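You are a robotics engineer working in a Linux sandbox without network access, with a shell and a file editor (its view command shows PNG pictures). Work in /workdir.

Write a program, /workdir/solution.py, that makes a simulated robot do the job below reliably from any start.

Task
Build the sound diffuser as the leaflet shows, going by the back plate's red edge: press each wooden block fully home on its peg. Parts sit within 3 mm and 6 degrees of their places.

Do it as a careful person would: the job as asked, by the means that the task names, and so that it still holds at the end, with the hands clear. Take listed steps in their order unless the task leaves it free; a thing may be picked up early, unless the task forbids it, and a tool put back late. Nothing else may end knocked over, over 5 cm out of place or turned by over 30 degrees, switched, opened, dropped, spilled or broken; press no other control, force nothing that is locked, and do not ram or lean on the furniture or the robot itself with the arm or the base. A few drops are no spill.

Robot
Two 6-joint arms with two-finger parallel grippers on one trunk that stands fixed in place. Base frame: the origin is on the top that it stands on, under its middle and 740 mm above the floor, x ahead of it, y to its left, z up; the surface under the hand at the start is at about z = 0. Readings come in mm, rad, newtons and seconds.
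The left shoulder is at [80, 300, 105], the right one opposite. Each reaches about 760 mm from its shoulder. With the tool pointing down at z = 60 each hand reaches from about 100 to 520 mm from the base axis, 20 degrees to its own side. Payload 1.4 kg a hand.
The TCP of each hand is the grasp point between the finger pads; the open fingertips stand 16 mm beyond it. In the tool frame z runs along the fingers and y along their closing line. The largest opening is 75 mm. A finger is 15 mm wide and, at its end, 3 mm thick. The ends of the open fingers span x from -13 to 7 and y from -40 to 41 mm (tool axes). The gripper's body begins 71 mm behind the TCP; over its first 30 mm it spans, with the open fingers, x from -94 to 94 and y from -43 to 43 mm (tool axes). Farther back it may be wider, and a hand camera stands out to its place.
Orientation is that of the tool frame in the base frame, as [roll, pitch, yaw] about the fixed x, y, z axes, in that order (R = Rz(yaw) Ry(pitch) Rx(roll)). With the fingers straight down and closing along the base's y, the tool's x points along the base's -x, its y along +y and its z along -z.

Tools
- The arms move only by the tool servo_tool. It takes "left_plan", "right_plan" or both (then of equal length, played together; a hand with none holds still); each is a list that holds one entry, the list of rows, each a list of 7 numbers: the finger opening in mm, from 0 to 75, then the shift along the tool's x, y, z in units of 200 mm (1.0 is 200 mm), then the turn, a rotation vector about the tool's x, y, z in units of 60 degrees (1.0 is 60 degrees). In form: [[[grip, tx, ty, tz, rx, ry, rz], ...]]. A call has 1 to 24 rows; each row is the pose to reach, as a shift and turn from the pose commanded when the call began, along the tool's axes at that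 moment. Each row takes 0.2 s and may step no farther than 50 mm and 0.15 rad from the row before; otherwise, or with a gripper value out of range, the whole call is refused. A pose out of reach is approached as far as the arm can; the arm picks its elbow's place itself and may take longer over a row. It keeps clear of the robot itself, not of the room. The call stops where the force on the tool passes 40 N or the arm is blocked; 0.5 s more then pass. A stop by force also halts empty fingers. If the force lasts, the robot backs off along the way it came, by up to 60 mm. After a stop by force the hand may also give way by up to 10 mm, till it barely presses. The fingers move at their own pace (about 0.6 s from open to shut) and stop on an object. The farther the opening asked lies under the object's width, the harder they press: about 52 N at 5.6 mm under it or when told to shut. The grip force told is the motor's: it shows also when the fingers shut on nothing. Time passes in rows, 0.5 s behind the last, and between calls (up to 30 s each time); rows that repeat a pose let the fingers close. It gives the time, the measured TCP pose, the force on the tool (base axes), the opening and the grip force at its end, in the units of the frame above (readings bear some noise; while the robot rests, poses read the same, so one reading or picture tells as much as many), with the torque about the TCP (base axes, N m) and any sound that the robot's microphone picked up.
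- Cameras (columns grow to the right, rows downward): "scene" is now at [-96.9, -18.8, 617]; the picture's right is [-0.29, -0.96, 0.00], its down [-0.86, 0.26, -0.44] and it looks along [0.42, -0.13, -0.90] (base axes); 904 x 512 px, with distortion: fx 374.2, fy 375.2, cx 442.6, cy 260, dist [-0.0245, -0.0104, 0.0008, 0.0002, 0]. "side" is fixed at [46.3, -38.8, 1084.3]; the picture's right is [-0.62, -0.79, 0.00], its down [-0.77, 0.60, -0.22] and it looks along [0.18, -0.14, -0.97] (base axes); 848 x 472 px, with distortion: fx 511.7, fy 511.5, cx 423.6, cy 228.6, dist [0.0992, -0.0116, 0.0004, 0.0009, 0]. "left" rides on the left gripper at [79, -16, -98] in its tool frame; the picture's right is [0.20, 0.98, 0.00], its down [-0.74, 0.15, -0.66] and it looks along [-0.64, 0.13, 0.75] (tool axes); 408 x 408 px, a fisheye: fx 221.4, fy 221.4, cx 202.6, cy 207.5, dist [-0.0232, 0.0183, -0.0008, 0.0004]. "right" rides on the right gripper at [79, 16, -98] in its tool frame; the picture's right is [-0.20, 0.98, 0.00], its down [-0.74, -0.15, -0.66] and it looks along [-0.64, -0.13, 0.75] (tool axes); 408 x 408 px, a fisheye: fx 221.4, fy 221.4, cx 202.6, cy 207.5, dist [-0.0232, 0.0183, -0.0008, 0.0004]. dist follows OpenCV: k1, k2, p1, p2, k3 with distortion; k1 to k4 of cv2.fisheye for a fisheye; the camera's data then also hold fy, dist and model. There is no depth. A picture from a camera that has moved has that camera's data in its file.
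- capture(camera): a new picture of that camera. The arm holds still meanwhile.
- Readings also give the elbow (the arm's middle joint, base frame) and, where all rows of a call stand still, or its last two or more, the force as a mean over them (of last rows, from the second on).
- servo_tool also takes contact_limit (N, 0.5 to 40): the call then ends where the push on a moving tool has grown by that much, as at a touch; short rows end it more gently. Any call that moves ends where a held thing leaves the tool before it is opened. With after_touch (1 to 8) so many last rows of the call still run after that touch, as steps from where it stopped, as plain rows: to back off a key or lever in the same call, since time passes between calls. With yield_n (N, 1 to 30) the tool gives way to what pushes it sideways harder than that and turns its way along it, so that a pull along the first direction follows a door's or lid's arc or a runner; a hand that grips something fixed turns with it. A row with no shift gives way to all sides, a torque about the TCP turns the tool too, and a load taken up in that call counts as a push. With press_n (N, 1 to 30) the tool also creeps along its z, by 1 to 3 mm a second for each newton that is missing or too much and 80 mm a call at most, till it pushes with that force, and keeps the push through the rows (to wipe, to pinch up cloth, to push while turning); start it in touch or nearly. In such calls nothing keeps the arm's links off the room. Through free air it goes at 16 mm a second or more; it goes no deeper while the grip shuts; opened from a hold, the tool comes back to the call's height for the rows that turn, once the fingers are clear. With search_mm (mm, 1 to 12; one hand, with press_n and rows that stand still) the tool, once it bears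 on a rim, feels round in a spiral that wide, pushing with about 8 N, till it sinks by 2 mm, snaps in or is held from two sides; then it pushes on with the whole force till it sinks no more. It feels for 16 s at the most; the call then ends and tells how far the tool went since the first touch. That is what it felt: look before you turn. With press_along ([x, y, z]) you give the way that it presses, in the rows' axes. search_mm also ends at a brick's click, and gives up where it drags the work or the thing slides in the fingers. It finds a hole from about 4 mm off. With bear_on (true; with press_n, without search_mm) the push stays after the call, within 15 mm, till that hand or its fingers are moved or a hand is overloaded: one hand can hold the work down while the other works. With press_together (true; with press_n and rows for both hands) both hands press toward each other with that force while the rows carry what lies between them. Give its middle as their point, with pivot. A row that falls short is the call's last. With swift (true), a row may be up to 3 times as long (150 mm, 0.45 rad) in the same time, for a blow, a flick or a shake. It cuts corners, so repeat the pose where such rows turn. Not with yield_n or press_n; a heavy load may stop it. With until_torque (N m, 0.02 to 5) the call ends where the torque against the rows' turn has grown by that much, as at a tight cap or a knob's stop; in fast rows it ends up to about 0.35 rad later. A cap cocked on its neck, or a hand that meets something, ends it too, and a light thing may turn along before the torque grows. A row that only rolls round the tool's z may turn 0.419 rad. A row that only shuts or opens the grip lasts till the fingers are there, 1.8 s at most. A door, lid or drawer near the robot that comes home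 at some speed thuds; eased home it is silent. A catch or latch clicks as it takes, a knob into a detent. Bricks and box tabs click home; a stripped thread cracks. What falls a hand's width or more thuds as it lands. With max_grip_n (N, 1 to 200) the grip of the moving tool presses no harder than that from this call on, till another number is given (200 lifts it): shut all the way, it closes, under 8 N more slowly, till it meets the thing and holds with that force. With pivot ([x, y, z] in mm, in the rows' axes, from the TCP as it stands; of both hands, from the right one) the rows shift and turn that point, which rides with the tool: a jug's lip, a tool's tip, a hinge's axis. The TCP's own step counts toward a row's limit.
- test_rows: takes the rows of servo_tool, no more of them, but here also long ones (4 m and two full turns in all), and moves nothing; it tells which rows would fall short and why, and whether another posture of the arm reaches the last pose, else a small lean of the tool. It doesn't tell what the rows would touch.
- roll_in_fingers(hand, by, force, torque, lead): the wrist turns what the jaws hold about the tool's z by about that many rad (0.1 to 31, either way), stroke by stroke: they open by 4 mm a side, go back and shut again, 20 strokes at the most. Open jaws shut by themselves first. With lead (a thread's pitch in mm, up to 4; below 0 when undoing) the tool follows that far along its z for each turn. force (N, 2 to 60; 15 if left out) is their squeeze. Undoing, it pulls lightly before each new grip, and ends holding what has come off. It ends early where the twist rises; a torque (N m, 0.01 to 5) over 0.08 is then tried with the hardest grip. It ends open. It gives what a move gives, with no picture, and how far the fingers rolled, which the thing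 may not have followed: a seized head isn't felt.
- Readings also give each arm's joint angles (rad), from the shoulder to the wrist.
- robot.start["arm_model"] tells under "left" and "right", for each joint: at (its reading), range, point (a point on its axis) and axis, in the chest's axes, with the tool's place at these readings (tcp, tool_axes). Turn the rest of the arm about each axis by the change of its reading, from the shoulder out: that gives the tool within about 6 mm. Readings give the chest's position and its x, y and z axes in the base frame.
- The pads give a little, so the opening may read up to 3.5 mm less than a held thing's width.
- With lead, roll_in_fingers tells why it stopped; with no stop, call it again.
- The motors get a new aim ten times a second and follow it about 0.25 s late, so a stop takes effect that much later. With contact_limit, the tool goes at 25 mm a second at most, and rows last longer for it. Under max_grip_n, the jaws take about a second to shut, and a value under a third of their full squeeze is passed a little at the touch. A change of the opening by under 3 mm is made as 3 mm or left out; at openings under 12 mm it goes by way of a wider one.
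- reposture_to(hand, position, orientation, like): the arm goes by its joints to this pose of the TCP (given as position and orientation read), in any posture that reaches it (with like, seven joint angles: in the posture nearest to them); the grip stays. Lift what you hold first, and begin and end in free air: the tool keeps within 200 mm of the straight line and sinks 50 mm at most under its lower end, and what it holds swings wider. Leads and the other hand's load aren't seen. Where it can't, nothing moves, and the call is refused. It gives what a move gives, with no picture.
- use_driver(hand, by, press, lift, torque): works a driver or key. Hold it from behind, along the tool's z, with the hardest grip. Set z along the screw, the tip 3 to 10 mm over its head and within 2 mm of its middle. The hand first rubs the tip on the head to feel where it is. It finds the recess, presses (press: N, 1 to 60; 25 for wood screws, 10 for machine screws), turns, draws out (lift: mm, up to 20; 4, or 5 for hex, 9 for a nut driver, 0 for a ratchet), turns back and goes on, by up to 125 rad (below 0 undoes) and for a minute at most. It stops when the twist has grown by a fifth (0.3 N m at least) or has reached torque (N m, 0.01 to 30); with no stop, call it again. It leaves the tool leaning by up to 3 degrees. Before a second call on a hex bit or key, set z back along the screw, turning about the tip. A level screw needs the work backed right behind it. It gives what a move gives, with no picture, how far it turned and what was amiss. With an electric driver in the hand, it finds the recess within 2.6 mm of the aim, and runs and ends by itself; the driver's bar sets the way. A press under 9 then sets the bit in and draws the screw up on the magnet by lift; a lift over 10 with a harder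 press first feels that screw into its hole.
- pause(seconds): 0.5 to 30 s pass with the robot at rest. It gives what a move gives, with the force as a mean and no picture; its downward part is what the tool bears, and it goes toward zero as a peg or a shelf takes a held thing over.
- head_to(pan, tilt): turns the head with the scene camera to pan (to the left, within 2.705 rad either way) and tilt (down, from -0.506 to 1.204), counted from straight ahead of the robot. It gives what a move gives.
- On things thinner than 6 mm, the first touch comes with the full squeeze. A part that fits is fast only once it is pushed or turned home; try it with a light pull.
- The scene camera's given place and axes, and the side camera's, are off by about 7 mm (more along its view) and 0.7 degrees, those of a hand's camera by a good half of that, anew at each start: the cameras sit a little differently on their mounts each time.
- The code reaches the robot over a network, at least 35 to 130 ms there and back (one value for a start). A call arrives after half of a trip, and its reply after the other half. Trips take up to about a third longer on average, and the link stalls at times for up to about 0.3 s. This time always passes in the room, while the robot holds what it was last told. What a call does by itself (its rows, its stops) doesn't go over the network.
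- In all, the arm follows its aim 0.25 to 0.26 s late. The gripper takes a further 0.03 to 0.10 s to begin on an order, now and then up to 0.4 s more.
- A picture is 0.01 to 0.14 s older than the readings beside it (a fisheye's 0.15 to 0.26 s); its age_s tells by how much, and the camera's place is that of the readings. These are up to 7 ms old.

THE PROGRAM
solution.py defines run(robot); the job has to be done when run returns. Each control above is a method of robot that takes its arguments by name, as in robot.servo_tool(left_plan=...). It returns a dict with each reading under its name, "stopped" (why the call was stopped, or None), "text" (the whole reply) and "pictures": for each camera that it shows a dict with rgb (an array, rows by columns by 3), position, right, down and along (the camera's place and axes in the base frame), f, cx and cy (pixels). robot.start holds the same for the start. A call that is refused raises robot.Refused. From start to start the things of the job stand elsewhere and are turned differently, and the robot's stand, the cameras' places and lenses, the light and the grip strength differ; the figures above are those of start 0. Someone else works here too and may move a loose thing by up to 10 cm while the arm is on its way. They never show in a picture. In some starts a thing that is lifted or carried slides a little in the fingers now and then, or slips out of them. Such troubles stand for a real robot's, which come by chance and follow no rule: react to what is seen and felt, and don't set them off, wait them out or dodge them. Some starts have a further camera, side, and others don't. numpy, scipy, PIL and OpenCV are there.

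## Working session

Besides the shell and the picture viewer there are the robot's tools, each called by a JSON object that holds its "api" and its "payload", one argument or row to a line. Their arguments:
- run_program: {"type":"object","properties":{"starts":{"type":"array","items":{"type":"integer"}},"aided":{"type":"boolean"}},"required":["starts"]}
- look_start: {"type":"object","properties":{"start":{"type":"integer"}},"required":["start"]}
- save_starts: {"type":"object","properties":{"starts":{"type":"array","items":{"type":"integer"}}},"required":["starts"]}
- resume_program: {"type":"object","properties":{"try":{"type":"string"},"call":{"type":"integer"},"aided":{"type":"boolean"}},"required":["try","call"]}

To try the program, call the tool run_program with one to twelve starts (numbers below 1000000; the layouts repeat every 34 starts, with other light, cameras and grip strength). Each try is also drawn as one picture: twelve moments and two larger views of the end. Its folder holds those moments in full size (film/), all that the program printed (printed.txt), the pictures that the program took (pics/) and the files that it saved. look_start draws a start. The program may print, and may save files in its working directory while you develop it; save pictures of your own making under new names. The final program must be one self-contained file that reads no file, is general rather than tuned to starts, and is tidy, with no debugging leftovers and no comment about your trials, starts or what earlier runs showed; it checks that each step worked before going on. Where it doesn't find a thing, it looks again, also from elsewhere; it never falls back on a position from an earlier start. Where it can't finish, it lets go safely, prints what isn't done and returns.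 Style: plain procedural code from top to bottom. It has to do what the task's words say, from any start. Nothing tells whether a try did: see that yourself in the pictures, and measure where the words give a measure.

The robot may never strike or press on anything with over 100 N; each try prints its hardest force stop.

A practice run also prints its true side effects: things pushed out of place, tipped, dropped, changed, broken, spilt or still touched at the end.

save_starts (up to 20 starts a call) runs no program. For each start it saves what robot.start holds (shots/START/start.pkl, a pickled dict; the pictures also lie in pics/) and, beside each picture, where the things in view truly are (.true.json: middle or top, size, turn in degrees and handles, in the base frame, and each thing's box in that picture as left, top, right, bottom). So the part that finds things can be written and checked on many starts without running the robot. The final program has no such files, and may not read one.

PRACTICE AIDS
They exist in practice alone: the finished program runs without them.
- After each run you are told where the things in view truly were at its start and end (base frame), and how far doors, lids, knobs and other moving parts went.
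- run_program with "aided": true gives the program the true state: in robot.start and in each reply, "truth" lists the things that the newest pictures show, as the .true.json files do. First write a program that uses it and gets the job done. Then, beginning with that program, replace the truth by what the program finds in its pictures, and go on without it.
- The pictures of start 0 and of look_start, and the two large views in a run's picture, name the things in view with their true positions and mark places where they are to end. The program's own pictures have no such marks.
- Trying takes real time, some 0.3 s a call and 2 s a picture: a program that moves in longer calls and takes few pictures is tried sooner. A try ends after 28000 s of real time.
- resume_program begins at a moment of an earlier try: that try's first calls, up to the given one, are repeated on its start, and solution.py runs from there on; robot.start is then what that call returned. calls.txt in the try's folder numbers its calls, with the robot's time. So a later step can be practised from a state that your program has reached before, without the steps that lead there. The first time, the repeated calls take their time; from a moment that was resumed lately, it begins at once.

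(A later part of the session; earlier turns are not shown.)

```bash
cd /workdir; cat > /tmp/st.py <<'E'
import json,glob,pickle,os
for s in sorted(int(x) for x in os.listdir('shots')):
    if not os.path.exists(f'shots/{s}/start.pkl'): continue
    d=pickle.load(open(f'shots/{s}/start.pkl','rb'))
    th={}
    for f in glob.glob(f'shots/{s}/pics/*.true.json'):
        for t in json.load(open(f))['things']:
            th[(t['name'],tuple(t.get('centre',[0])))]=t
    print('==',s,list(d['pictures']),d['left_position'],d['right_position'],d['head pan, tilt'], d['pictures']['scene']['rgb'].shape, d['pictures']['scene']['f'], d['pictures']['scene']['position'])
    bl=[t for k,t in sorted(th.items()) if 'block' in k[0]]
    print('  n',len(bl),'; '.join(f"{t['name'][:2]} {t['centre'][0]:.0f},{t['centre'][1]:.0f},{t['centre'][2]:.0f} y{t['yaw']:.0f} t{t['tilt']}" for t in bl))
    print('  ',[(k[0],t.get('centre'),t.get('size'),t.get('yaw'),t.get('tilt')) for k,t in th.items() if 'block' not in k[0]])
E
python3 /tmp/st.py
```

```text
== 0 ['scene', 'right', 'left', 'side'] [397.1, 294.7, 117.0] [158.4, -539.4, 124.6] [-0.29, 1.112] (512, 904, 3) 374.2 [-96.9 -18.8 617. ]
  n 15 be 171,-331,25 y-20 t0; be 269,-329,25 y-88 t0; be 398,-329,25 y166 t0; be 428,27,25 y36 t0; br 195,169,62 y-88 t0; br 269,8,62 y-87 t0; br 270,-407,62 y-94 t0; br 290,-474,33 y62 t90; or 175,73,37 y-107 t0; or 193,-487,37 y-89 t0; or 363,-438,37 y-61 t0; te 192,-1,33 y-88 t90; te 193,-409,50 y-91 t0; te 258,75,33 y-94 t90; te 385,120,33 y-123 t90
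   [('orange t-shirt', [306.0, -685.0, 36.0], None, None, None)]
== 1 ['scene', 'right', 'left', 'side'] [398.0, 294.3, 117.3] [397.9, -294.2, 124.6] [-0.557, 1.1] (512, 904, 3) 402.7 [-103.3  -35.3  617.8]
  n 15 be 197,-327,25 y-92 t0; be 269,-329,25 y-88 t0; be 372,19,25 y62 t0; be 425,-325,25 y93 t0; br 195,169,62 y-88 t0; br 232,-423,33 y147 t90; br 282,48,33 y177 t90; br 330,-486,33 y2 t90; or 179,76,37 y150 t0; or 193,-487,37 y-89 t0; or 369,-395,37 y-99 t0; te 146,-407,29 y180 t85; te 180,10,33 y113 t90; te 258,131,33 y-27 t90; te 417,142,33 y58 t90
   [('diffuser leaflet', [577.0, -228.0, 133.0], [420.0, 193.0, 265.0], -91.0, 0)]
== 2 ['scene', 'right', 'left', 'side'] [397.5, 294.3, 118.0] [158.4, -538.7, 124.5] [-0.311, 1.058] (512, 904, 3) 463.9 [-93.5 -21.4 620.7]
  n 15 be 197,-327,25 y-92 t0; be 269,-329,25 y-88 t0; be 350,-317,25 y-161 t0; be 407,20,25 y-14 t0; br 195,169,62 y-88 t0; br 270,-425,33 y-17 t90; br 271,-489,62 y-89 t0; br 292,18,33 y-159 t90; or 105,97,21 y-87 t90; or 177,-475,37 y64 t0; or 403,-447,37 y132 t0; te 193,-409,50 y-91 t0; te 197,7,50 y-86 t0; te 239,95,33 y161 t90; te 328,148,33 y107 t90
   [('orange t-shirt', [306.0, -685.0, 36.0], None, None, None)]
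== 3 ['scene', 'right', 'left', 'side'] [398.0, 294.1, 117.0] [397.9, -294.4, 124.8] [-0.223, 0.901] (512, 904, 3) 426.5 [-81.4 -17.8 632.5]
  n 15 be 150,-272,21 y101 t24; be 269,-329,25 y-88 t0; be 390,-314,25 y-8 t0; be 404,-9,25 y-2 t0; br 188,150,33 y-175 t90; br 259,-404,33 y-104 t90; br 265,-8,33 y94 t90; br 287,-482,33 y-4 t90; or 193,-487,37 y-89 t0; or 195,89,37 y-89 t0; or 374,-426,37 y28 t0; te 193,-409,50 y-91 t0; te 197,7,50 y-86 t0; te 271,88,50 y-92 t0; te 404,56,33 y-106 t90
   [('diffuser leaflet', [553.0, -226.0, 133.0], [420.0, 193.0, 265.0], -88.0, 0)]
== 5 ['scene', 'right', 'left', 'side'] [397.2, 293.9, 119.9] [158.8, -537.3, 125.0] [-0.435, 1.049] (512, 904, 3) 380.2 [-95.9 -29.7 621.4]
  n 15 be 167,-303,25 y72 t0; be 269,-329,25 y-88 t0; be 345,9,25 y-91 t0; be 421,-328,25 y-54 t0; br 195,169,62 y-88 t0; br 269,8,62 y-87 t0; br 270,-407,62 y-94 t0; br 278,-469,33 y-179 t90; or 193,-487,37 y-89 t0; or 194,74,37 y1 t0; or 396,-442,37 y14 t0; te 193,-409,50 y-91 t0; te 197,7,50 y-86 t0; te 279,139,33 y163 t90; te 418,85,33 y-56 t90
   [('orange t-shirt', [306.0, -685.0, 36.0], None, None, None)]
== 6 ['scene', 'right', 'left', 'side'] [398.3, 294.7, 117.1] [397.7, -294.4, 124.9] [-0.496, 1.075] (512, 904, 3) 389.0 [-99.6 -32.7 619.6]
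  n 15 be 197,-327,25 y-92 t0; be 263,-312,25 y57 t0; be 425,23,25 y-109 t0; be 426,-347,25 y-86 t0; br 195,169,62 y-88 t0; br 264,18,33 y149 t90; br 271,-489,62 y-89 t0; br 328,-392,33 y-45 t90; or 193,-487,37 y-89 t0; or 199,65,37 y-90 t0; or 404,-450,37 y-7 t0; te 179,-401,33 y177 t90; te 199,-8,33 y-36 t90; te 271,88,50 y-92 t0; te 345,112,33 y-40 t90
   [('diffuser back plate', [306.0, -160.0, 27.0], [200.0, 222.0, 29.0], -90.0, 0)]
== 7 ['scene', 'right', 'left', 'side'] [397.2, 293.7, 107.5] [159.1, -538.6, 124.7] [-0.459, 1.066] (512, 904, 3) 424.6 [-97.9 -30.8 620.1]
  n 15 be 173,-312,25 y65 t0; be 269,-329,25 y-88 t0; be 370,-323,25 y94 t0; be 404,-23,25 y8 t0; br 195,169,62 y-88 t0; br 270,-407,62 y-94 t0; br 289,-14,33 y-34 t90; br 325,-481,33 y95 t90; or 195,89,37 y-89 t0; or 241,-484,37 y136 t0; or 345,-409,37 y-93 t0; te 145,-2,30 y-180 t83; te 162,-381,33 y-144 t90; te 314,138,33 y162 t90; te 395,150,33 y136 t90
   [('orange t-shirt', [306.0, -685.0, 36.0], None, None, None)]
== 8 ['scene', 'right', 'left', 'side'] [397.0, 294.3, 107.0] [158.3, -537.9, 124.1] [-0.407, 1.107] (512, 904, 3) 393.4 [-99.1 -26.2 617.4]
  n 15 be 162,-298,25 y-8 t0; be 269,-329,25 y-88 t0; be 345,9,25 y-91 t0; be 364,-334,25 y-105 t0; br 195,169,62 y-88 t0; br 270,-407,62 y-94 t0; br 280,11,33 y67 t90; br 313,-485,33 y142 t90; or 193,-487,37 y-89 t0; or 195,89,37 y-89 t0; or 409,-446,37 y-35 t0; te 148,-27,31 y-180 t76; te 193,-409,50 y-91 t0; te 271,88,50 y-92 t0; te 430,52,33 y14 t90
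   [('orange t-shirt', [306.0, -685.0, 36.0], None, None, None)]
== 9 ['scene', 'right', 'left', 'side'] [397.5, 293.6, 111.1] [397.8, -294.2, 124.4] [-0.244, 1.1] (512, 904, 3) 417.0 [-95.2 -16.2 617.9]
  n 15 be 197,-327,25 y-92 t0; be 269,-329,25 y-88 t0; be 345,-329,25 y-91 t0; be 373,20,25 y26 t0; br 137,177,29 y180 t96; br 269,8,62 y-87 t0; br 270,-407,62 y-94 t0; br 271,-489,62 y-89 t0; or 193,-487,37 y-89 t0; or 195,89,37 y-89 t0; or 361,-390,37 y81 t0; te 151,21,31 y180 t98; te 193,-409,50 y-91 t0; te 271,88,50 y-92 t0; te 342,134,33 y125 t90
   [('diffuser leaflet', [561.0, -220.0, 133.0], [420.0, 193.0, 265.0], -85.0, 0)]
== 10 ['scene', 'right', 'left', 'side'] [397.2, 293.9, 117.5] [158.1, -538.8, 124.4] [-0.415, 1.098] (512, 904, 3) 434.9 [-98.8 -26.9 617.9]
  n 15 be 197,-327,25 y-92 t0; be 269,-329,25 y-88 t0; be 352,-10,25 y124 t0; be 439,-372,22 y-142 t20; br 195,169,62 y-88 t0; br 269,8,62 y-87 t0; br 270,-407,62 y-94 t0; br 271,-489,62 y-89 t0; or 173,103,37 y61 t0; or 193,-487,37 y-89 t0; or 379,-469,37 y176 t0; te 162,-417,33 y177 t90; te 172,29,33 y-169 t90; te 271,88,50 y-92 t0; te 366,128,33 y-171 t90
   [('orange t-shirt', [306.0, -685.0, 36.0], None, None, None)]
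== 11 ['scene', 'right', 'left', 'side'] [397.2, 293.8, 119.6] [398.0, -294.7, 126.1] [0.031, 1.054] (512, 904, 3) 382.6 [-89.7   2.3 621.1]
  n 15 be 154,-240,23 y49 t22; be 269,-229,25 y-88 t0; be 345,-208,25 y178 t0; be 428,88,25 y163 t0; br 178,257,33 y109 t90; br 256,-298,33 y150 t90; br 262,-380,33 y-62 t90; br 269,108,62 y-87 t0; or 161,171,37 y179 t0; or 193,-387,37 y-89 t0; or 370,-307,37 y132 t0; te 150,-320,31 y-180 t83; te 171,74,33 y-180 t90; te 240,197,33 y-12 t90; te 385,172,33 y169 t90
   [('diffuser back plate', [306.0, -60.0, 27.0], [200.0, 222.0, 29.0], -90.0, 0)]
== 12 ['scene', 'right', 'left', 'side'] [397.2, 294.2, 117.0] [159.5, -537.8, 124.4] [-0.435, 1.079] (512, 904, 3) 431.4 [-98.  -28.8 619.3]
  n 15 be 197,-327,25 y-92 t0; be 269,-329,25 y-88 t0; be 347,-22,25 y-92 t0; be 368,-328,25 y126 t0; br 195,169,62 y-88 t0; br 270,-407,62 y-94 t0; br 284,9,33 y20 t90; br 294,-479,33 y-40 t90; or 193,-487,37 y-89 t0; or 194,98,37 y-26 t0; or 410,-441,37 y-128 t0; te 112,9,21 y-178 t90; te 193,-409,50 y-91 t0; te 284,116,33 y58 t90; te 389,75,33 y-134 t90
   [('orange t-shirt', [306.0, -685.0, 36.0], None, None, None)]
== 13 ['scene', 'right', 'left', 'side'] [398.2, 294.5, 120.7] [397.5, -293.6, 126.6] [-0.206, 1.124] (512, 904, 3) 429.4 [-96.4 -13.4 616.3]
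  n 15 be 197,-327,25 y-92 t0; be 269,-329,25 y-88 t0; be 345,9,25 y-91 t0; be 367,-336,25 y158 t0; br 139,156,30 y180 t82; br 269,8,62 y-87 t0; br 270,-407,62 y-94 t0; br 313,-483,33 y131 t90; or 161,75,37 y69 t0; or 193,-487,37 y-89 t0; or 425,-461,37 y-29 t0; te 176,-397,33 y-176 t90; te 197,7,50 y-86 t0; te 268,136,33 y-21 t90; te 358,123,33 y-42 t90
   [('diffuser back plate', [306.0, -160.0, 27.0], [200.0, 222.0, 29.0], -90.0, 0)]
== 14 ['scene', 'right', 'left', 'side'] [397.0, 294.4, 117.2] [162.9, -540.6, 125.8] [-0.239, 1.045] (512, 904, 3) 431.3 [-91.1 -16.8 621.6]
  n 15 be 197,-327,25 y-92 t0; be 269,-329,25 y-88 t0; be 401,-360,25 y135 t0; be 424,-8,25 y100 t0; br 164,154,33 y-164 t90; br 269,8,62 y-87 t0; br 271,-489,62 y-89 t0; br 277,-398,33 y-145 t90; or 193,-487,37 y-89 t0; or 195,89,37 y-89 t0; or 344,-457,37 y97 t0; te 168,-22,33 y176 t90; te 206,-390,33 y-146 t90; te 266,73,33 y27 t90; te 418,122,33 y-30 t90
   [('orange t-shirt', [306.0, -685.0, 36.0], None, None, None)]
== 15 ['scene', 'right', 'left', 'side'] [397.5, 294.2, 117.2] [158.7, -538.6, 124.2] [-0.45, 0.955] (512, 904, 3) 402.7 [-90.5 -33.5 628.3]
  n 15 be 197,-327,25 y-92 t0; be 269,-329,25 y-88 t0; be 345,-329,25 y-91 t0; be 402,-17,25 y95 t0; br 195,169,62 y-88 t0; br 249,-440,33 y-154 t90; br 270,-18,33 y-3 t90; br 271,-489,62 y-89 t0; or 111,-490,21 y111 t90; or 199,105,37 y-102 t0; or 320,-403,37 y138 t0; te 174,14,33 y169 t90; te 190,-401,33 y-88 t90; te 271,88,50 y-92 t0; te 389,154,33 y-74 t90
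   [('orange t-shirt', [306.0, -685.0, 36.0], None, None, None)]
== 16 ['scene', 'right', 'left', 'side'] [397.8, 293.6, 106.0] [158.4, -538.1, 126.0] [-0.26, 1.124] (512, 904, 3) 403.1 [-97.2 -16.7 616.3]
  n 15 be 168,-340,25 y-151 t0; be 280,-321,25 y-166 t0; be 393,-378,25 y-115 t0; be 427,1,25 y-11 t0; br 195,169,62 y-88 t0; br 271,-489,62 y-89 t0; br 271,-5,33 y177 t90; br 316,-406,33 y-108 t90; or 123,-505,21 y-65 t90; or 187,103,37 y-126 t0; or 426,-466,37 y-139 t0; te 193,-409,50 y-91 t0; te 197,7,50 y-86 t0; te 267,71,33 y170 t90; te 355,71,33 y-114 t90
   [('orange t-shirt', [306.0, -685.0, 36.0], None, None, None)]
== 17 ['scene', 'right', 'left', 'side'] [397.1, 294.7, 117.3] [157.9, -538.5, 124.6] [-0.435, 1.107] (512, 904, 3) 462.2 [-99.9 -27.9 617.4]
  n 15 be 181,-326,25 y-157 t0; be 284,-313,25 y-123 t0; be 371,24,25 y-113 t0; be 420,-355,25 y-79 t0; br 195,169,62 y-88 t0; br 270,-407,62 y-94 t0; br 271,-489,62 y-89 t0; br 281,44,33 y43 t90; or 122,-462,21 y160 t90; or 195,89,37 y-89 t0; or 378,-457,37 y15 t0; te 188,-16,33 y170 t90; te 193,-409,50 y-91 t0; te 294,153,33 y153 t90; te 389,139,33 y144 t90
   [('orange t-shirt', [306.0, -685.0, 36.0], None, None, None)]
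== 18 ['scene', 'right', 'left', 'side'] [398.8, 294.3, 113.5] [158.0, -538.4, 124.6] [-0.365, 1.044] (512, 904, 3) 380.2 [-93.7 -25.3 621.7]
  n 15 be 197,-327,25 y-92 t0; be 269,-329,25 y-88 t0; be 373,21,25 y-105 t0; be 392,-348,25 y143 t0; br 201,159,33 y72 t90; br 256,21,33 y-37 t90; br 271,-489,62 y-89 t0; br 316,-399,33 y177 t90; or 166,-475,37 y-118 t0; or 195,89,37 y-89 t0; or 407,-454,37 y123 t0; te 164,5,33 y154 t90; te 193,-409,50 y-91 t0; te 271,88,50 y-92 t0; te 361,99,33 y61 t90
   [('orange t-shirt', [306.0, -685.0, 36.0], None, None, None)]
== 19 ['scene', 'right', 'left', 'side'] [397.1, 294.1, 117.2] [159.5, -537.7, 124.5] [-0.515, 1.129] (512, 904, 3) 374.4 [-103.9  -31.8  615.9]
  n 15 be 197,-327,25 y-92 t0; be 253,-327,25 y-179 t0; be 375,0,25 y177 t0; be 392,-328,25 y88 t0; br 162,150,33 y177 t90; br 270,-407,62 y-94 t0; br 270,27,33 y15 t90; br 303,-474,33 y164 t90; or 193,-487,37 y-89 t0; or 195,89,37 y-89 t0; or 422,-454,37 y39 t0; te 188,7,33 y-84 t90; te 193,-409,50 y-91 t0; te 276,132,33 y-173 t90; te 419,63,33 y13 t90
   [('orange t-shirt', [306.0, -685.0, 36.0], None, None, None)]
== 20 ['scene', 'right', 'left', 'side'] [397.5, 294.6, 117.1] [162.2, -541.8, 123.8] [-0.241, 0.908] (512, 904, 3) 395.9 [-82.2 -19.1 632. ]
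  n 15 be 186,-343,25 y-121 t0; be 269,-329,25 y-88 t0; be 335,-376,25 y-15 t0; be 359,-8,25 y-105 t0; br 195,169,62 y-88 t0; br 270,-407,62 y-94 t0; br 271,-489,62 y-89 t0; br 292,7,33 y-122 t90; or 193,-487,37 y-89 t0; or 195,89,37 y-89 t0; or 351,-455,37 y151 t0; te 193,-409,50 y-91 t0; te 223,-8,33 y-92 t90; te 263,103,33 y21 t90; te 375,88,33 y-32 t90
   [('orange t-shirt', [306.0, -685.0, 36.0], None, None, None)]
== 21 ['scene', 'right', 'left', 'side'] [397.3, 294.3, 113.0] [398.6, -295.1, 126.5] [-0.197, 0.935] (512, 904, 3) 464.5 [-83.2 -15.4 629.8]
  n 15 be 197,-327,25 y-92 t0; be 269,-329,25 y-88 t0; be 374,-302,25 y25 t0; be 418,-15,25 y142 t0; br 195,169,62 y-88 t0; br 232,-414,33 y69 t90; br 271,-489,62 y-89 t0; br 271,-8,33 y-177 t90; or 163,-468,37 y-89 t0; or 195,89,37 y-88 t0; or 378,-416,37 y-162 t0; te 148,-398,30 y-180 t97; te 197,7,50 y-86 t0; te 257,98,33 y-165 t90; te 429,130,33 y7 t90
   [('diffuser leaflet', [565.0, -188.0, 133.0], [420.0, 193.0, 265.0], -90.0, 0)]
== 22 ['scene', 'right', 'left', 'side'] [397.3, 294.3, 118.7] [398.2, -293.8, 125.5] [-0.279, 0.894] (512, 904, 3) 433.4 [-77.7 -23.6 627.5]
  n 15 be 165,-261,25 y-164 t0; be 264,-296,25 y-170 t0; be 361,44,25 y-128 t0; be 422,-262,25 y139 t0; br 195,219,62 y-88 t0; br 269,58,62 y-87 t0; br 271,-439,62 y-89 t0; br 308,-363,33 y73 t90; or 193,-437,37 y-89 t0; or 195,139,37 y-89 t0; or 386,-415,37 y23 t0; te 186,-371,33 y-117 t90; te 197,57,50 y-86 t0; te 312,151,33 y-107 t90; te 378,132,33 y36 t90
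   [('diffuser back plate', [306.0, -110.0, 27.0], [200.0, 222.0, 29.0], -90.0, 0)]
== 23 ['scene', 'right', 'left', 'side'] [397.5, 294.1, 117.0] [398.0, -294.3, 124.5] [-0.471, 1.131] (512, 904, 3) 389.0 [-102.6  -29.1  615.8]
  n 15 be 195,-342,25 y154 t0; be 269,-329,25 y-88 t0; be 424,-321,25 y133 t0; be 445,19,19 y90 t22; br 195,169,62 y-88 t0; br 264,-480,33 y-109 t90; br 269,8,62 y-87 t0; br 306,-407,33 y121 t90; or 162,103,37 y159 t0; or 193,-487,37 y-89 t0; or 368,-411,37 y16 t0; te 193,-409,50 y-91 t0; te 197,7,50 y-86 t0; te 254,78,33 y50 t90; te 388,115,33 y-72 t90
   [('diffuser back plate', [306.0, -160.0, 27.0], [200.0, 222.0, 29.0], -90.0, 0)]
== 24 ['scene', 'right', 'left', 'side'] [397.6, 294.1, 106.2] [398.5, -294.5, 124.9] [-0.396, 1.094] (512, 904, 3) 462.5 [-97.9 -25.9 618.2]
  n 15 be 197,-327,25 y-92 t0; be 269,-329,25 y-88 t0; be 345,9,25 y-91 t0; be 408,-342,25 y-105 t0; br 195,169,62 y-88 t0; br 249,-458,33 y41 t90; br 268,36,33 y-48 t90; br 318,-474,33 y43 t90; or 161,-487,37 y-172 t0; or 166,73,37 y39 t0; or 372,-413,37 y95 t0; te 171,-428,33 y-179 t90; te 186,3,33 y177 t90; te 296,152,33 y-89 t90; te 413,107,33 y60 t90
   [('diffuser back plate', [306.0, -160.0, 27.0], [200.0, 222.0, 29.0], -90.0, 0)]
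== 25 ['scene', 'right', 'left', 'side'] [398.3, 294.5, 114.6] [161.7, -542.5, 125.9] [-0.379, 1.051] (512, 904, 3) 394.0 [-94.5 -26.1 621.3]
  n 15 be 180,-323,25 y99 t0; be 274,-304,25 y11 t0; be 366,-328,25 y-127 t0; be 371,-1,25 y127 t0; br 190,154,33 y-104 t90; br 249,-6,33 y-76 t90; br 270,-407,62 y-94 t0; br 271,-489,62 y-89 t0; or 123,-491,21 y24 t90; or 195,89,37 y-89 t0; or 371,-439,37 y72 t0; te 119,-99,21 y170 t90; te 193,-409,50 y-91 t0; te 271,88,50 y-92 t0; te 376,73,33 y119 t90
   [('orange t-shirt', [306.0, -685.0, 36.0], None, None, None)]
== 26 ['scene', 'right', 'left', 'side'] [396.9, 294.2, 117.8] [159.4, -536.8, 123.8] [-0.295, 1.098] (512, 904, 3) 395.4 [-96.  -19.5 618. ]
  n 15 be 178,-310,25 y-120 t0; be 291,-322,25 y-101 t0; be 345,-11,25 y-100 t0; be 416,-307,25 y-71 t0; br 195,169,62 y-88 t0; br 269,8,62 y-87 t0; br 270,-407,62 y-94 t0; br 314,-478,33 y-46 t90; or 177,110,37 y-90 t0; or 201,-476,37 y84 t0; or 345,-410,37 y-93 t0; te 173,-400,33 y-136 t90; te 193,-7,33 y-170 t90; te 271,88,50 y-92 t0; te 428,67,33 y11 t90
   [('orange t-shirt', [306.0, -685.0, 36.0], None, None, None)]
== 27 ['scene', 'right', 'left', 'side'] [397.3, 293.3, 118.4] [399.0, -294.7, 125.9] [-0.157, 1.051] (512, 904, 3) 435.3 [-90.4 -11.  621.2]
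  n 15 be 197,-277,25 y-92 t0; be 279,-261,25 y-170 t0; be 345,-279,25 y-91 t0; be 422,88,25 y-97 t0; br 195,219,62 y-88 t0; br 260,78,33 y94 t90; br 271,-439,62 y-89 t0; br 278,-372,33 y28 t90; or 149,154,34 y-64 t24; or 193,-437,37 y-89 t0; or 368,-371,37 y5 t0; te 182,-365,33 y-164 t90; te 189,38,33 y1 t90; te 266,169,33 y-158 t90; te 348,105,33 y120 t90
   [('diffuser back plate', [306.0, -110.0, 27.0], [200.0, 222.0, 29.0], -90.0, 0)]
== 28 ['scene', 'right', 'left', 'side'] [397.3, 293.3, 107.0] [398.1, -293.9, 123.6] [-0.148, 0.888] (512, 904, 3) 388.7 [-79.5 -12.1 633.6]
  n 15 be 207,-301,25 y68 t0; be 285,-347,25 y15 t0; be 345,9,25 y-91 t0; be 437,-351,23 y68 t24; br 195,169,62 y-88 t0; br 257,-484,33 y72 t90; br 270,-407,62 y-94 t0; br 278,27,33 y61 t90; or 193,-487,37 y-89 t0; or 195,89,37 y-89 t0; or 345,-410,37 y-93 t0; te 191,16,33 y140 t90; te 193,-409,50 y-91 t0; te 272,122,33 y169 t90; te 451,101,29 y0 t97
   [('diffuser back plate', [306.0, -160.0, 27.0], [200.0, 222.0, 29.0], -90.0, 0)]
== 30 ['scene', 'right', 'left', 'side'] [398.0, 293.9, 122.0] [161.5, -542.7, 123.0] [-0.248, 0.97] (512, 904, 3) 446.6 [-86.2 -18.7 627.2]
  n 15 be 191,-299,25 y164 t0; be 264,-306,25 y-29 t0; be 353,42,25 y101 t0; be 360,-355,25 y134 t0; br 185,161,33 y178 t90; br 269,8,62 y-87 t0; br 270,-489,62 y-89 t0; br 307,-426,33 y102 t90; or 121,-495,21 y22 t90; or 195,89,37 y-89 t0; or 384,-451,37 y177 t0; te 168,24,33 y171 t90; te 193,-409,50 y-91 t0; te 281,124,33 y-4 t90; te 448,68,29 y0 t84
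   [('orange t-shirt', [306.0, -685.0, 36.0], None, None, None)]
== 31 ['scene', 'right', 'left', 'side'] [397.4, 294.5, 117.2] [397.8, -294.4, 124.6] [-0.216, 0.939] (512, 904, 3) 410.3 [-83.7 -16.7 629.5]
  n 15 be 197,-327,25 y-92 t0; be 269,-329,25 y-88 t0; be 399,-317,25 y-103 t0; be 405,33,25 y172 t0; br 195,169,62 y-88 t0; br 269,8,62 y-87 t0; br 300,-398,33 y-34 t90; br 324,-484,33 y-176 t90; or 192,109,37 y81 t0; or 193,-487,37 y-89 t0; or 406,-449,37 y-70 t0; te 193,-409,50 y-91 t0; te 199,-20,33 y-180 t90; te 271,88,50 y-92 t0; te 418,123,33 y-52 t90
   [('diffuser back plate', [306.0, -160.0, 27.0], [200.0, 222.0, 29.0], -90.0, 0)]
== 32 ['scene', 'right', 'left', 'side'] [397.2, 293.9, 116.6] [397.8, -294.0, 124.9] [-0.389, 0.929] (512, 904, 3) 387.2 [-87.  -29.9 630.4]
  n 15 be 197,-327,25 y-92 t0; be 293,-301,25 y-76 t0; be 418,30,25 y-122 t0; be 442,-347,21 y5 t24; br 164,156,33 y-164 t90; br 259,-380,33 y51 t90; br 269,8,62 y-87 t0; br 271,-489,62 y-89 t0; or 193,-487,37 y-89 t0; or 195,89,37 y-89 t0; or 347,-396,37 y124 t0; te 175,21,33 y128 t90; te 185,-399,33 y-106 t90; te 271,88,50 y-92 t0; te 410,136,33 y-88 t90
   [('diffuser back plate', [306.0, -160.0, 27.0], [200.0, 222.0, 29.0], -90.0, 0)]
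== 33 ['scene', 'right', 'left', 'side'] [397.7, 293.7, 117.5] [397.3, -293.9, 124.9] [-0.522, 0.984] (512, 904, 3) 403.7 [-94.9 -37.4 626. ]
  n 15 be 200,-296,25 y94 t0; be 289,-320,25 y109 t0; be 345,9,25 y-91 t0; be 360,-299,25 y94 t0; br 167,149,33 y176 t90; br 242,15,33 y-107 t90; br 270,-407,62 y-94 t0; br 323,-471,33 y17 t90; or 193,-487,37 y-89 t0; or 195,89,37 y-89 t0; or 375,-384,37 y12 t0; te 152,20,31 y-180 t75; te 174,-398,33 y-167 t90; te 275,121,33 y-30 t90; te 418,67,33 y-54 t90
   [('diffuser back plate', [306.0, -160.0, 27.0], [200.0, 222.0, 29.0], -90.0, 0)]
== 34 ['scene', 'right', 'left', 'side'] [397.2, 294.7, 117.4] [158.4, -538.4, 124.0] [-0.298, 1.018] (512, 904, 3) 394.5 [-90.4 -21.4 623.6]
  n 15 be 171,-331,25 y-20 t0; be 269,-329,25 y-88 t0; be 398,-329,25 y166 t0; be 428,27,25 y36 t0; br 195,169,62 y-88 t0; br 269,8,62 y-87 t0; br 270,-407,62 y-94 t0; br 290,-474,33 y62 t90; or 175,73,37 y-107 t0; or 193,-487,37 y-89 t0; or 363,-438,37 y-61 t0; te 192,-1,33 y-88 t90; te 193,-409,50 y-91 t0; te 258,75,33 y-94 t90; te 385,120,33 y-123 t90
   [('orange t-shirt', [306.0, -685.0, 36.0], None, None, None)]
```

```bash
cd /workdir; cat > /tmp/mont.py <<'E'
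import cv2,sys,numpy as np
out=sys.argv[1]; cols=int(sys.argv[2]); sc=float(sys.argv[3])
ims=[cv2.imread(f) for f in sys.argv[4:]]
h=max(i.shape[0] for i in ims); w=max(i.shape[1] for i in ims)
h=int(h*sc);w=int(w*sc)
rows=(len(ims)+cols-1)//cols
M=np.zeros((rows*h,cols*w,3),np.uint8)
for k,(i,f) in enumerate(zip(ims,sys.argv[4:])):
    i=cv2.resize(i,(int(i.shape[1]*sc),int(i.shape[0]*sc)),interpolation=cv2.INTER_CUBIC if sc>1 else cv2.INTER_AREA)
    cv2.putText(i,f[-28:],(3,12),0,0.4,(0,255,255),1)
    M[k//cols*h:k//cols*h+i.shape[0],k%cols*w:k%cols*w+i.shape[1]]=i
cv2.imwrite(out,M)
E
mkdir -p tools v; cp /tmp/mont.py tools/; python3 tools/mont.py v/a.png 2 1 shots/{0,2,3,5,6,7}/pics/000_scene.png
```

```text
(no output)
```

View /workdir/v/a.png

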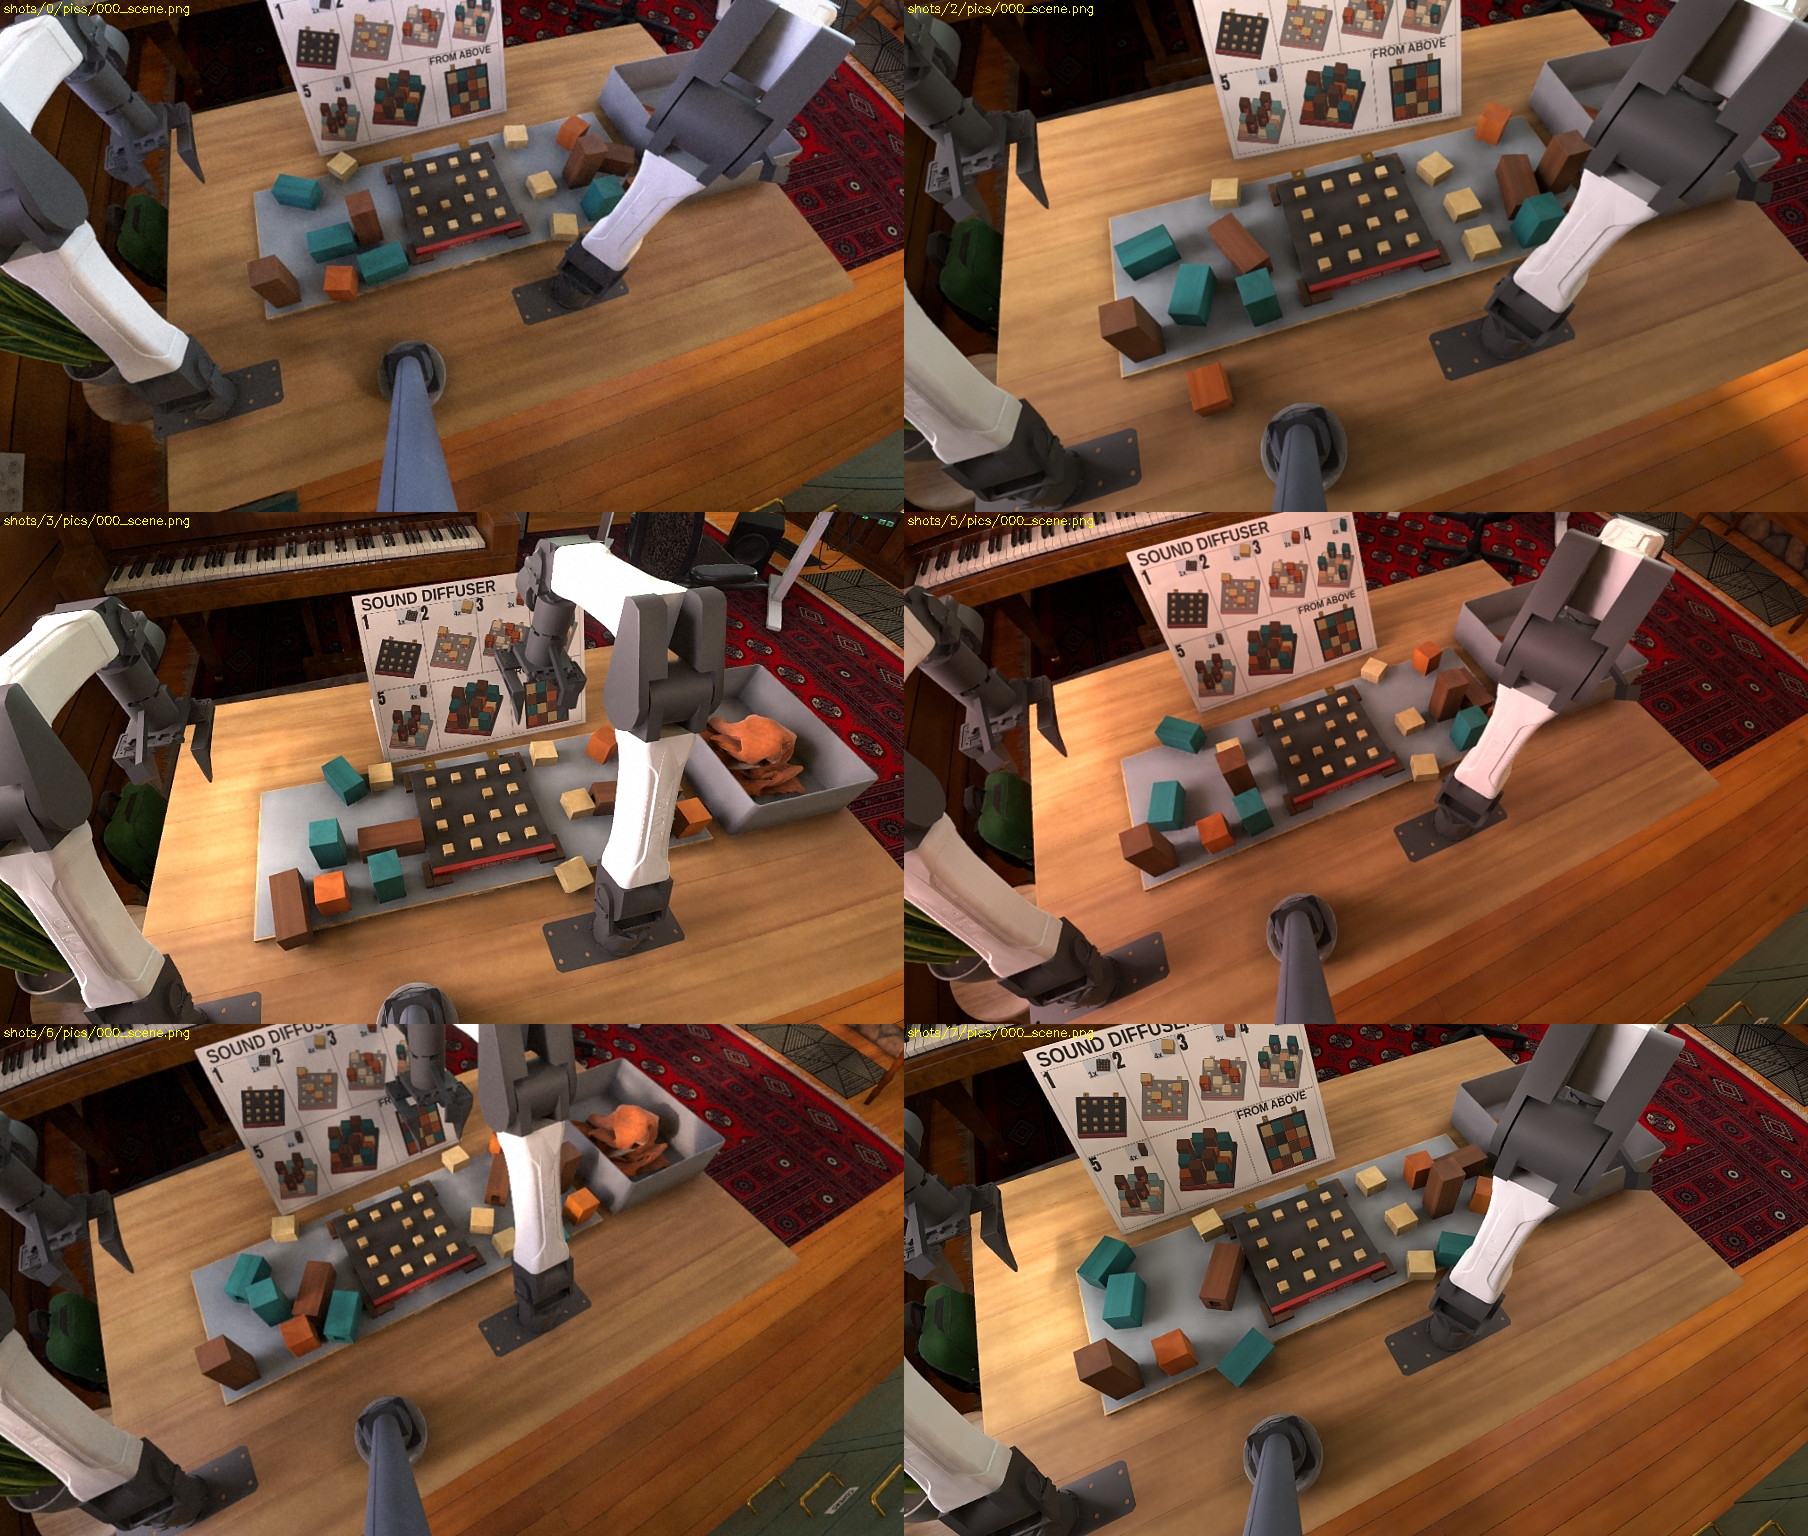

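```bash
cd /workdir; cat > /tmp/z.py <<'E'
import cv2,numpy as np
a=cv2.imread('shots/7/pics/000_scene.png')[0:330,100:480]
b=cv2.imread('shots/2/pics/000_scene.png')[0:330,250:630]
M=np.hstack([cv2.resize(x,None,fx=2.6,fy=2.6,interpolation=cv2.INTER_LANCZOS4) for x in (a,b)])
cv2.imwrite('v/a.png',M)
E
python3 /tmp/z.py
```

```text
(no output)
```

View /workdir/v/a.png

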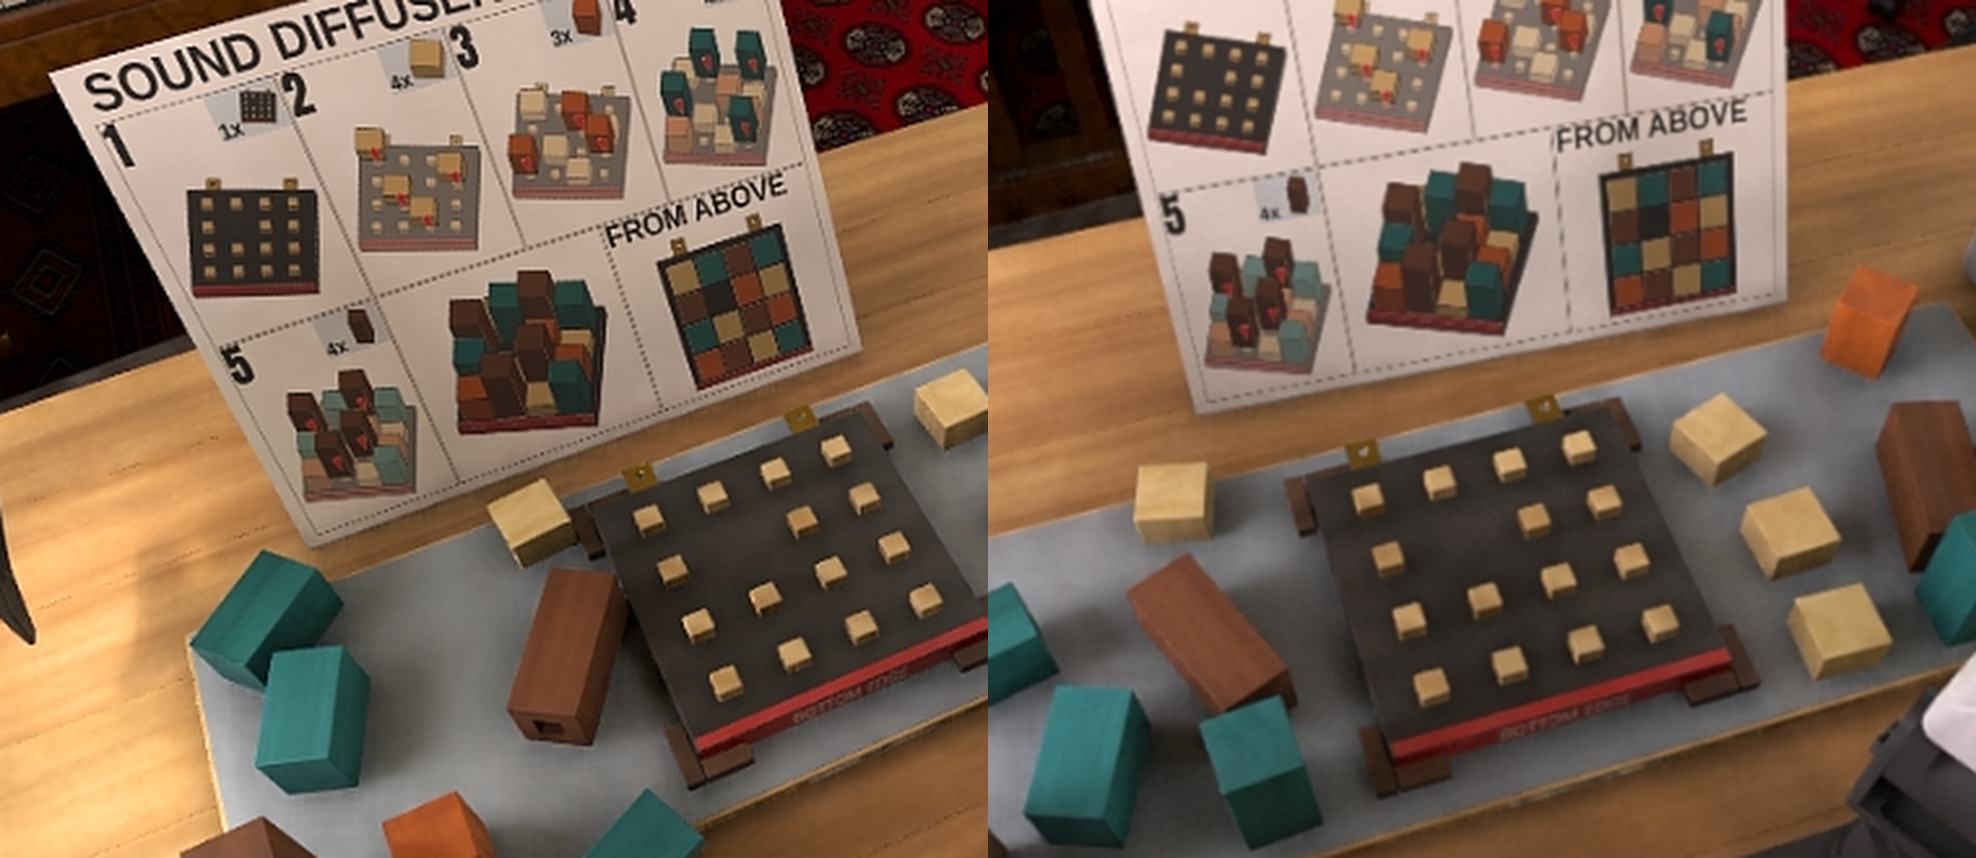

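```bash
cd /workdir; cat > tools/geo.py <<'E'
import numpy as np, cv2, pickle, json, glob
def project(cam,P):
    P=np.asarray(P,float); d=P-np.asarray(cam['position'])
    x=d@np.asarray(cam['right']); y=d@np.asarray(cam['down']); z=d@np.asarray(cam['along'])
    k=cam['dist']
    if cam['model']=='fisheye':
        r=np.hypot(x,y)+1e-9; t=np.arctan2(r,z); t2=t*t
        td=t*(1+t2*(k[0]+t2*(k[1]+t2*(k[2]+t2*k[3]))))
        u=td*x/r; v=td*y/r
    else:
        a=x/z;b=y/z;r2=a*a+b*b; g=1+r2*(k[0]+r2*(k[1]+r2*k[4]))
        u=a*g+2*k[2]*a*b+k[3]*(r2+2*a*a); v=b*g+k[2]*(r2+2*b*b)+2*k[3]*a*b
    return np.stack([u*cam['f']+cam['cx'],v*cam['fy']+cam['cy']],-1)
def ortho(cam,x0,x1,y0,y1,z,res=1.0):
    xs=np.arange(x1,x0,-res); ys=np.arange(y1,y0,-res)
    X,Y=np.meshgrid(xs,ys,indexing='ij')
    uv=project(cam,np.stack([X,Y,np.full_like(X,z)],-1)).astype(np.float32)
    return cv2.remap(cam['rgb'],uv[...,0],uv[...,1],cv2.INTER_CUBIC)
def load(s): return pickle.load(open(f'/workdir/shots/{s}/start.pkl','rb'))
def truth(s):
    th={}
    for f in glob.glob(f'/workdir/shots/{s}/pics/*.true.json'):
        for t in json.load(open(f))['things']:
            th[(t['name'],tuple(t.get('centre',[0])))]=t
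    return list(th.values())
E
cat > /tmp/z.py <<'E'
import sys; sys.path.insert(0,'tools')
from geo import *
import os
ims=[]
for s in sorted(int(x) for x in os.listdir('shots')):
    if not os.path.exists(f'shots/{s}/start.pkl'): continue
    d=load(s); c=d['pictures']['side']
    im=ortho(c,150,850,-520,180,30,2.2)[...,::-1].copy()
    cv2.putText(im,str(s),(3,15),0,0.6,(0,255,255),2); ims.append(im)
while len(ims)%6: ims.append(ims[0]*0)
cv2.imwrite('v/a.png',np.vstack([np.hstack(ims[i:i+6]) for i in range(0,len(ims),6)]))
E
python3 /tmp/z.py
```

```text
(no output)
```

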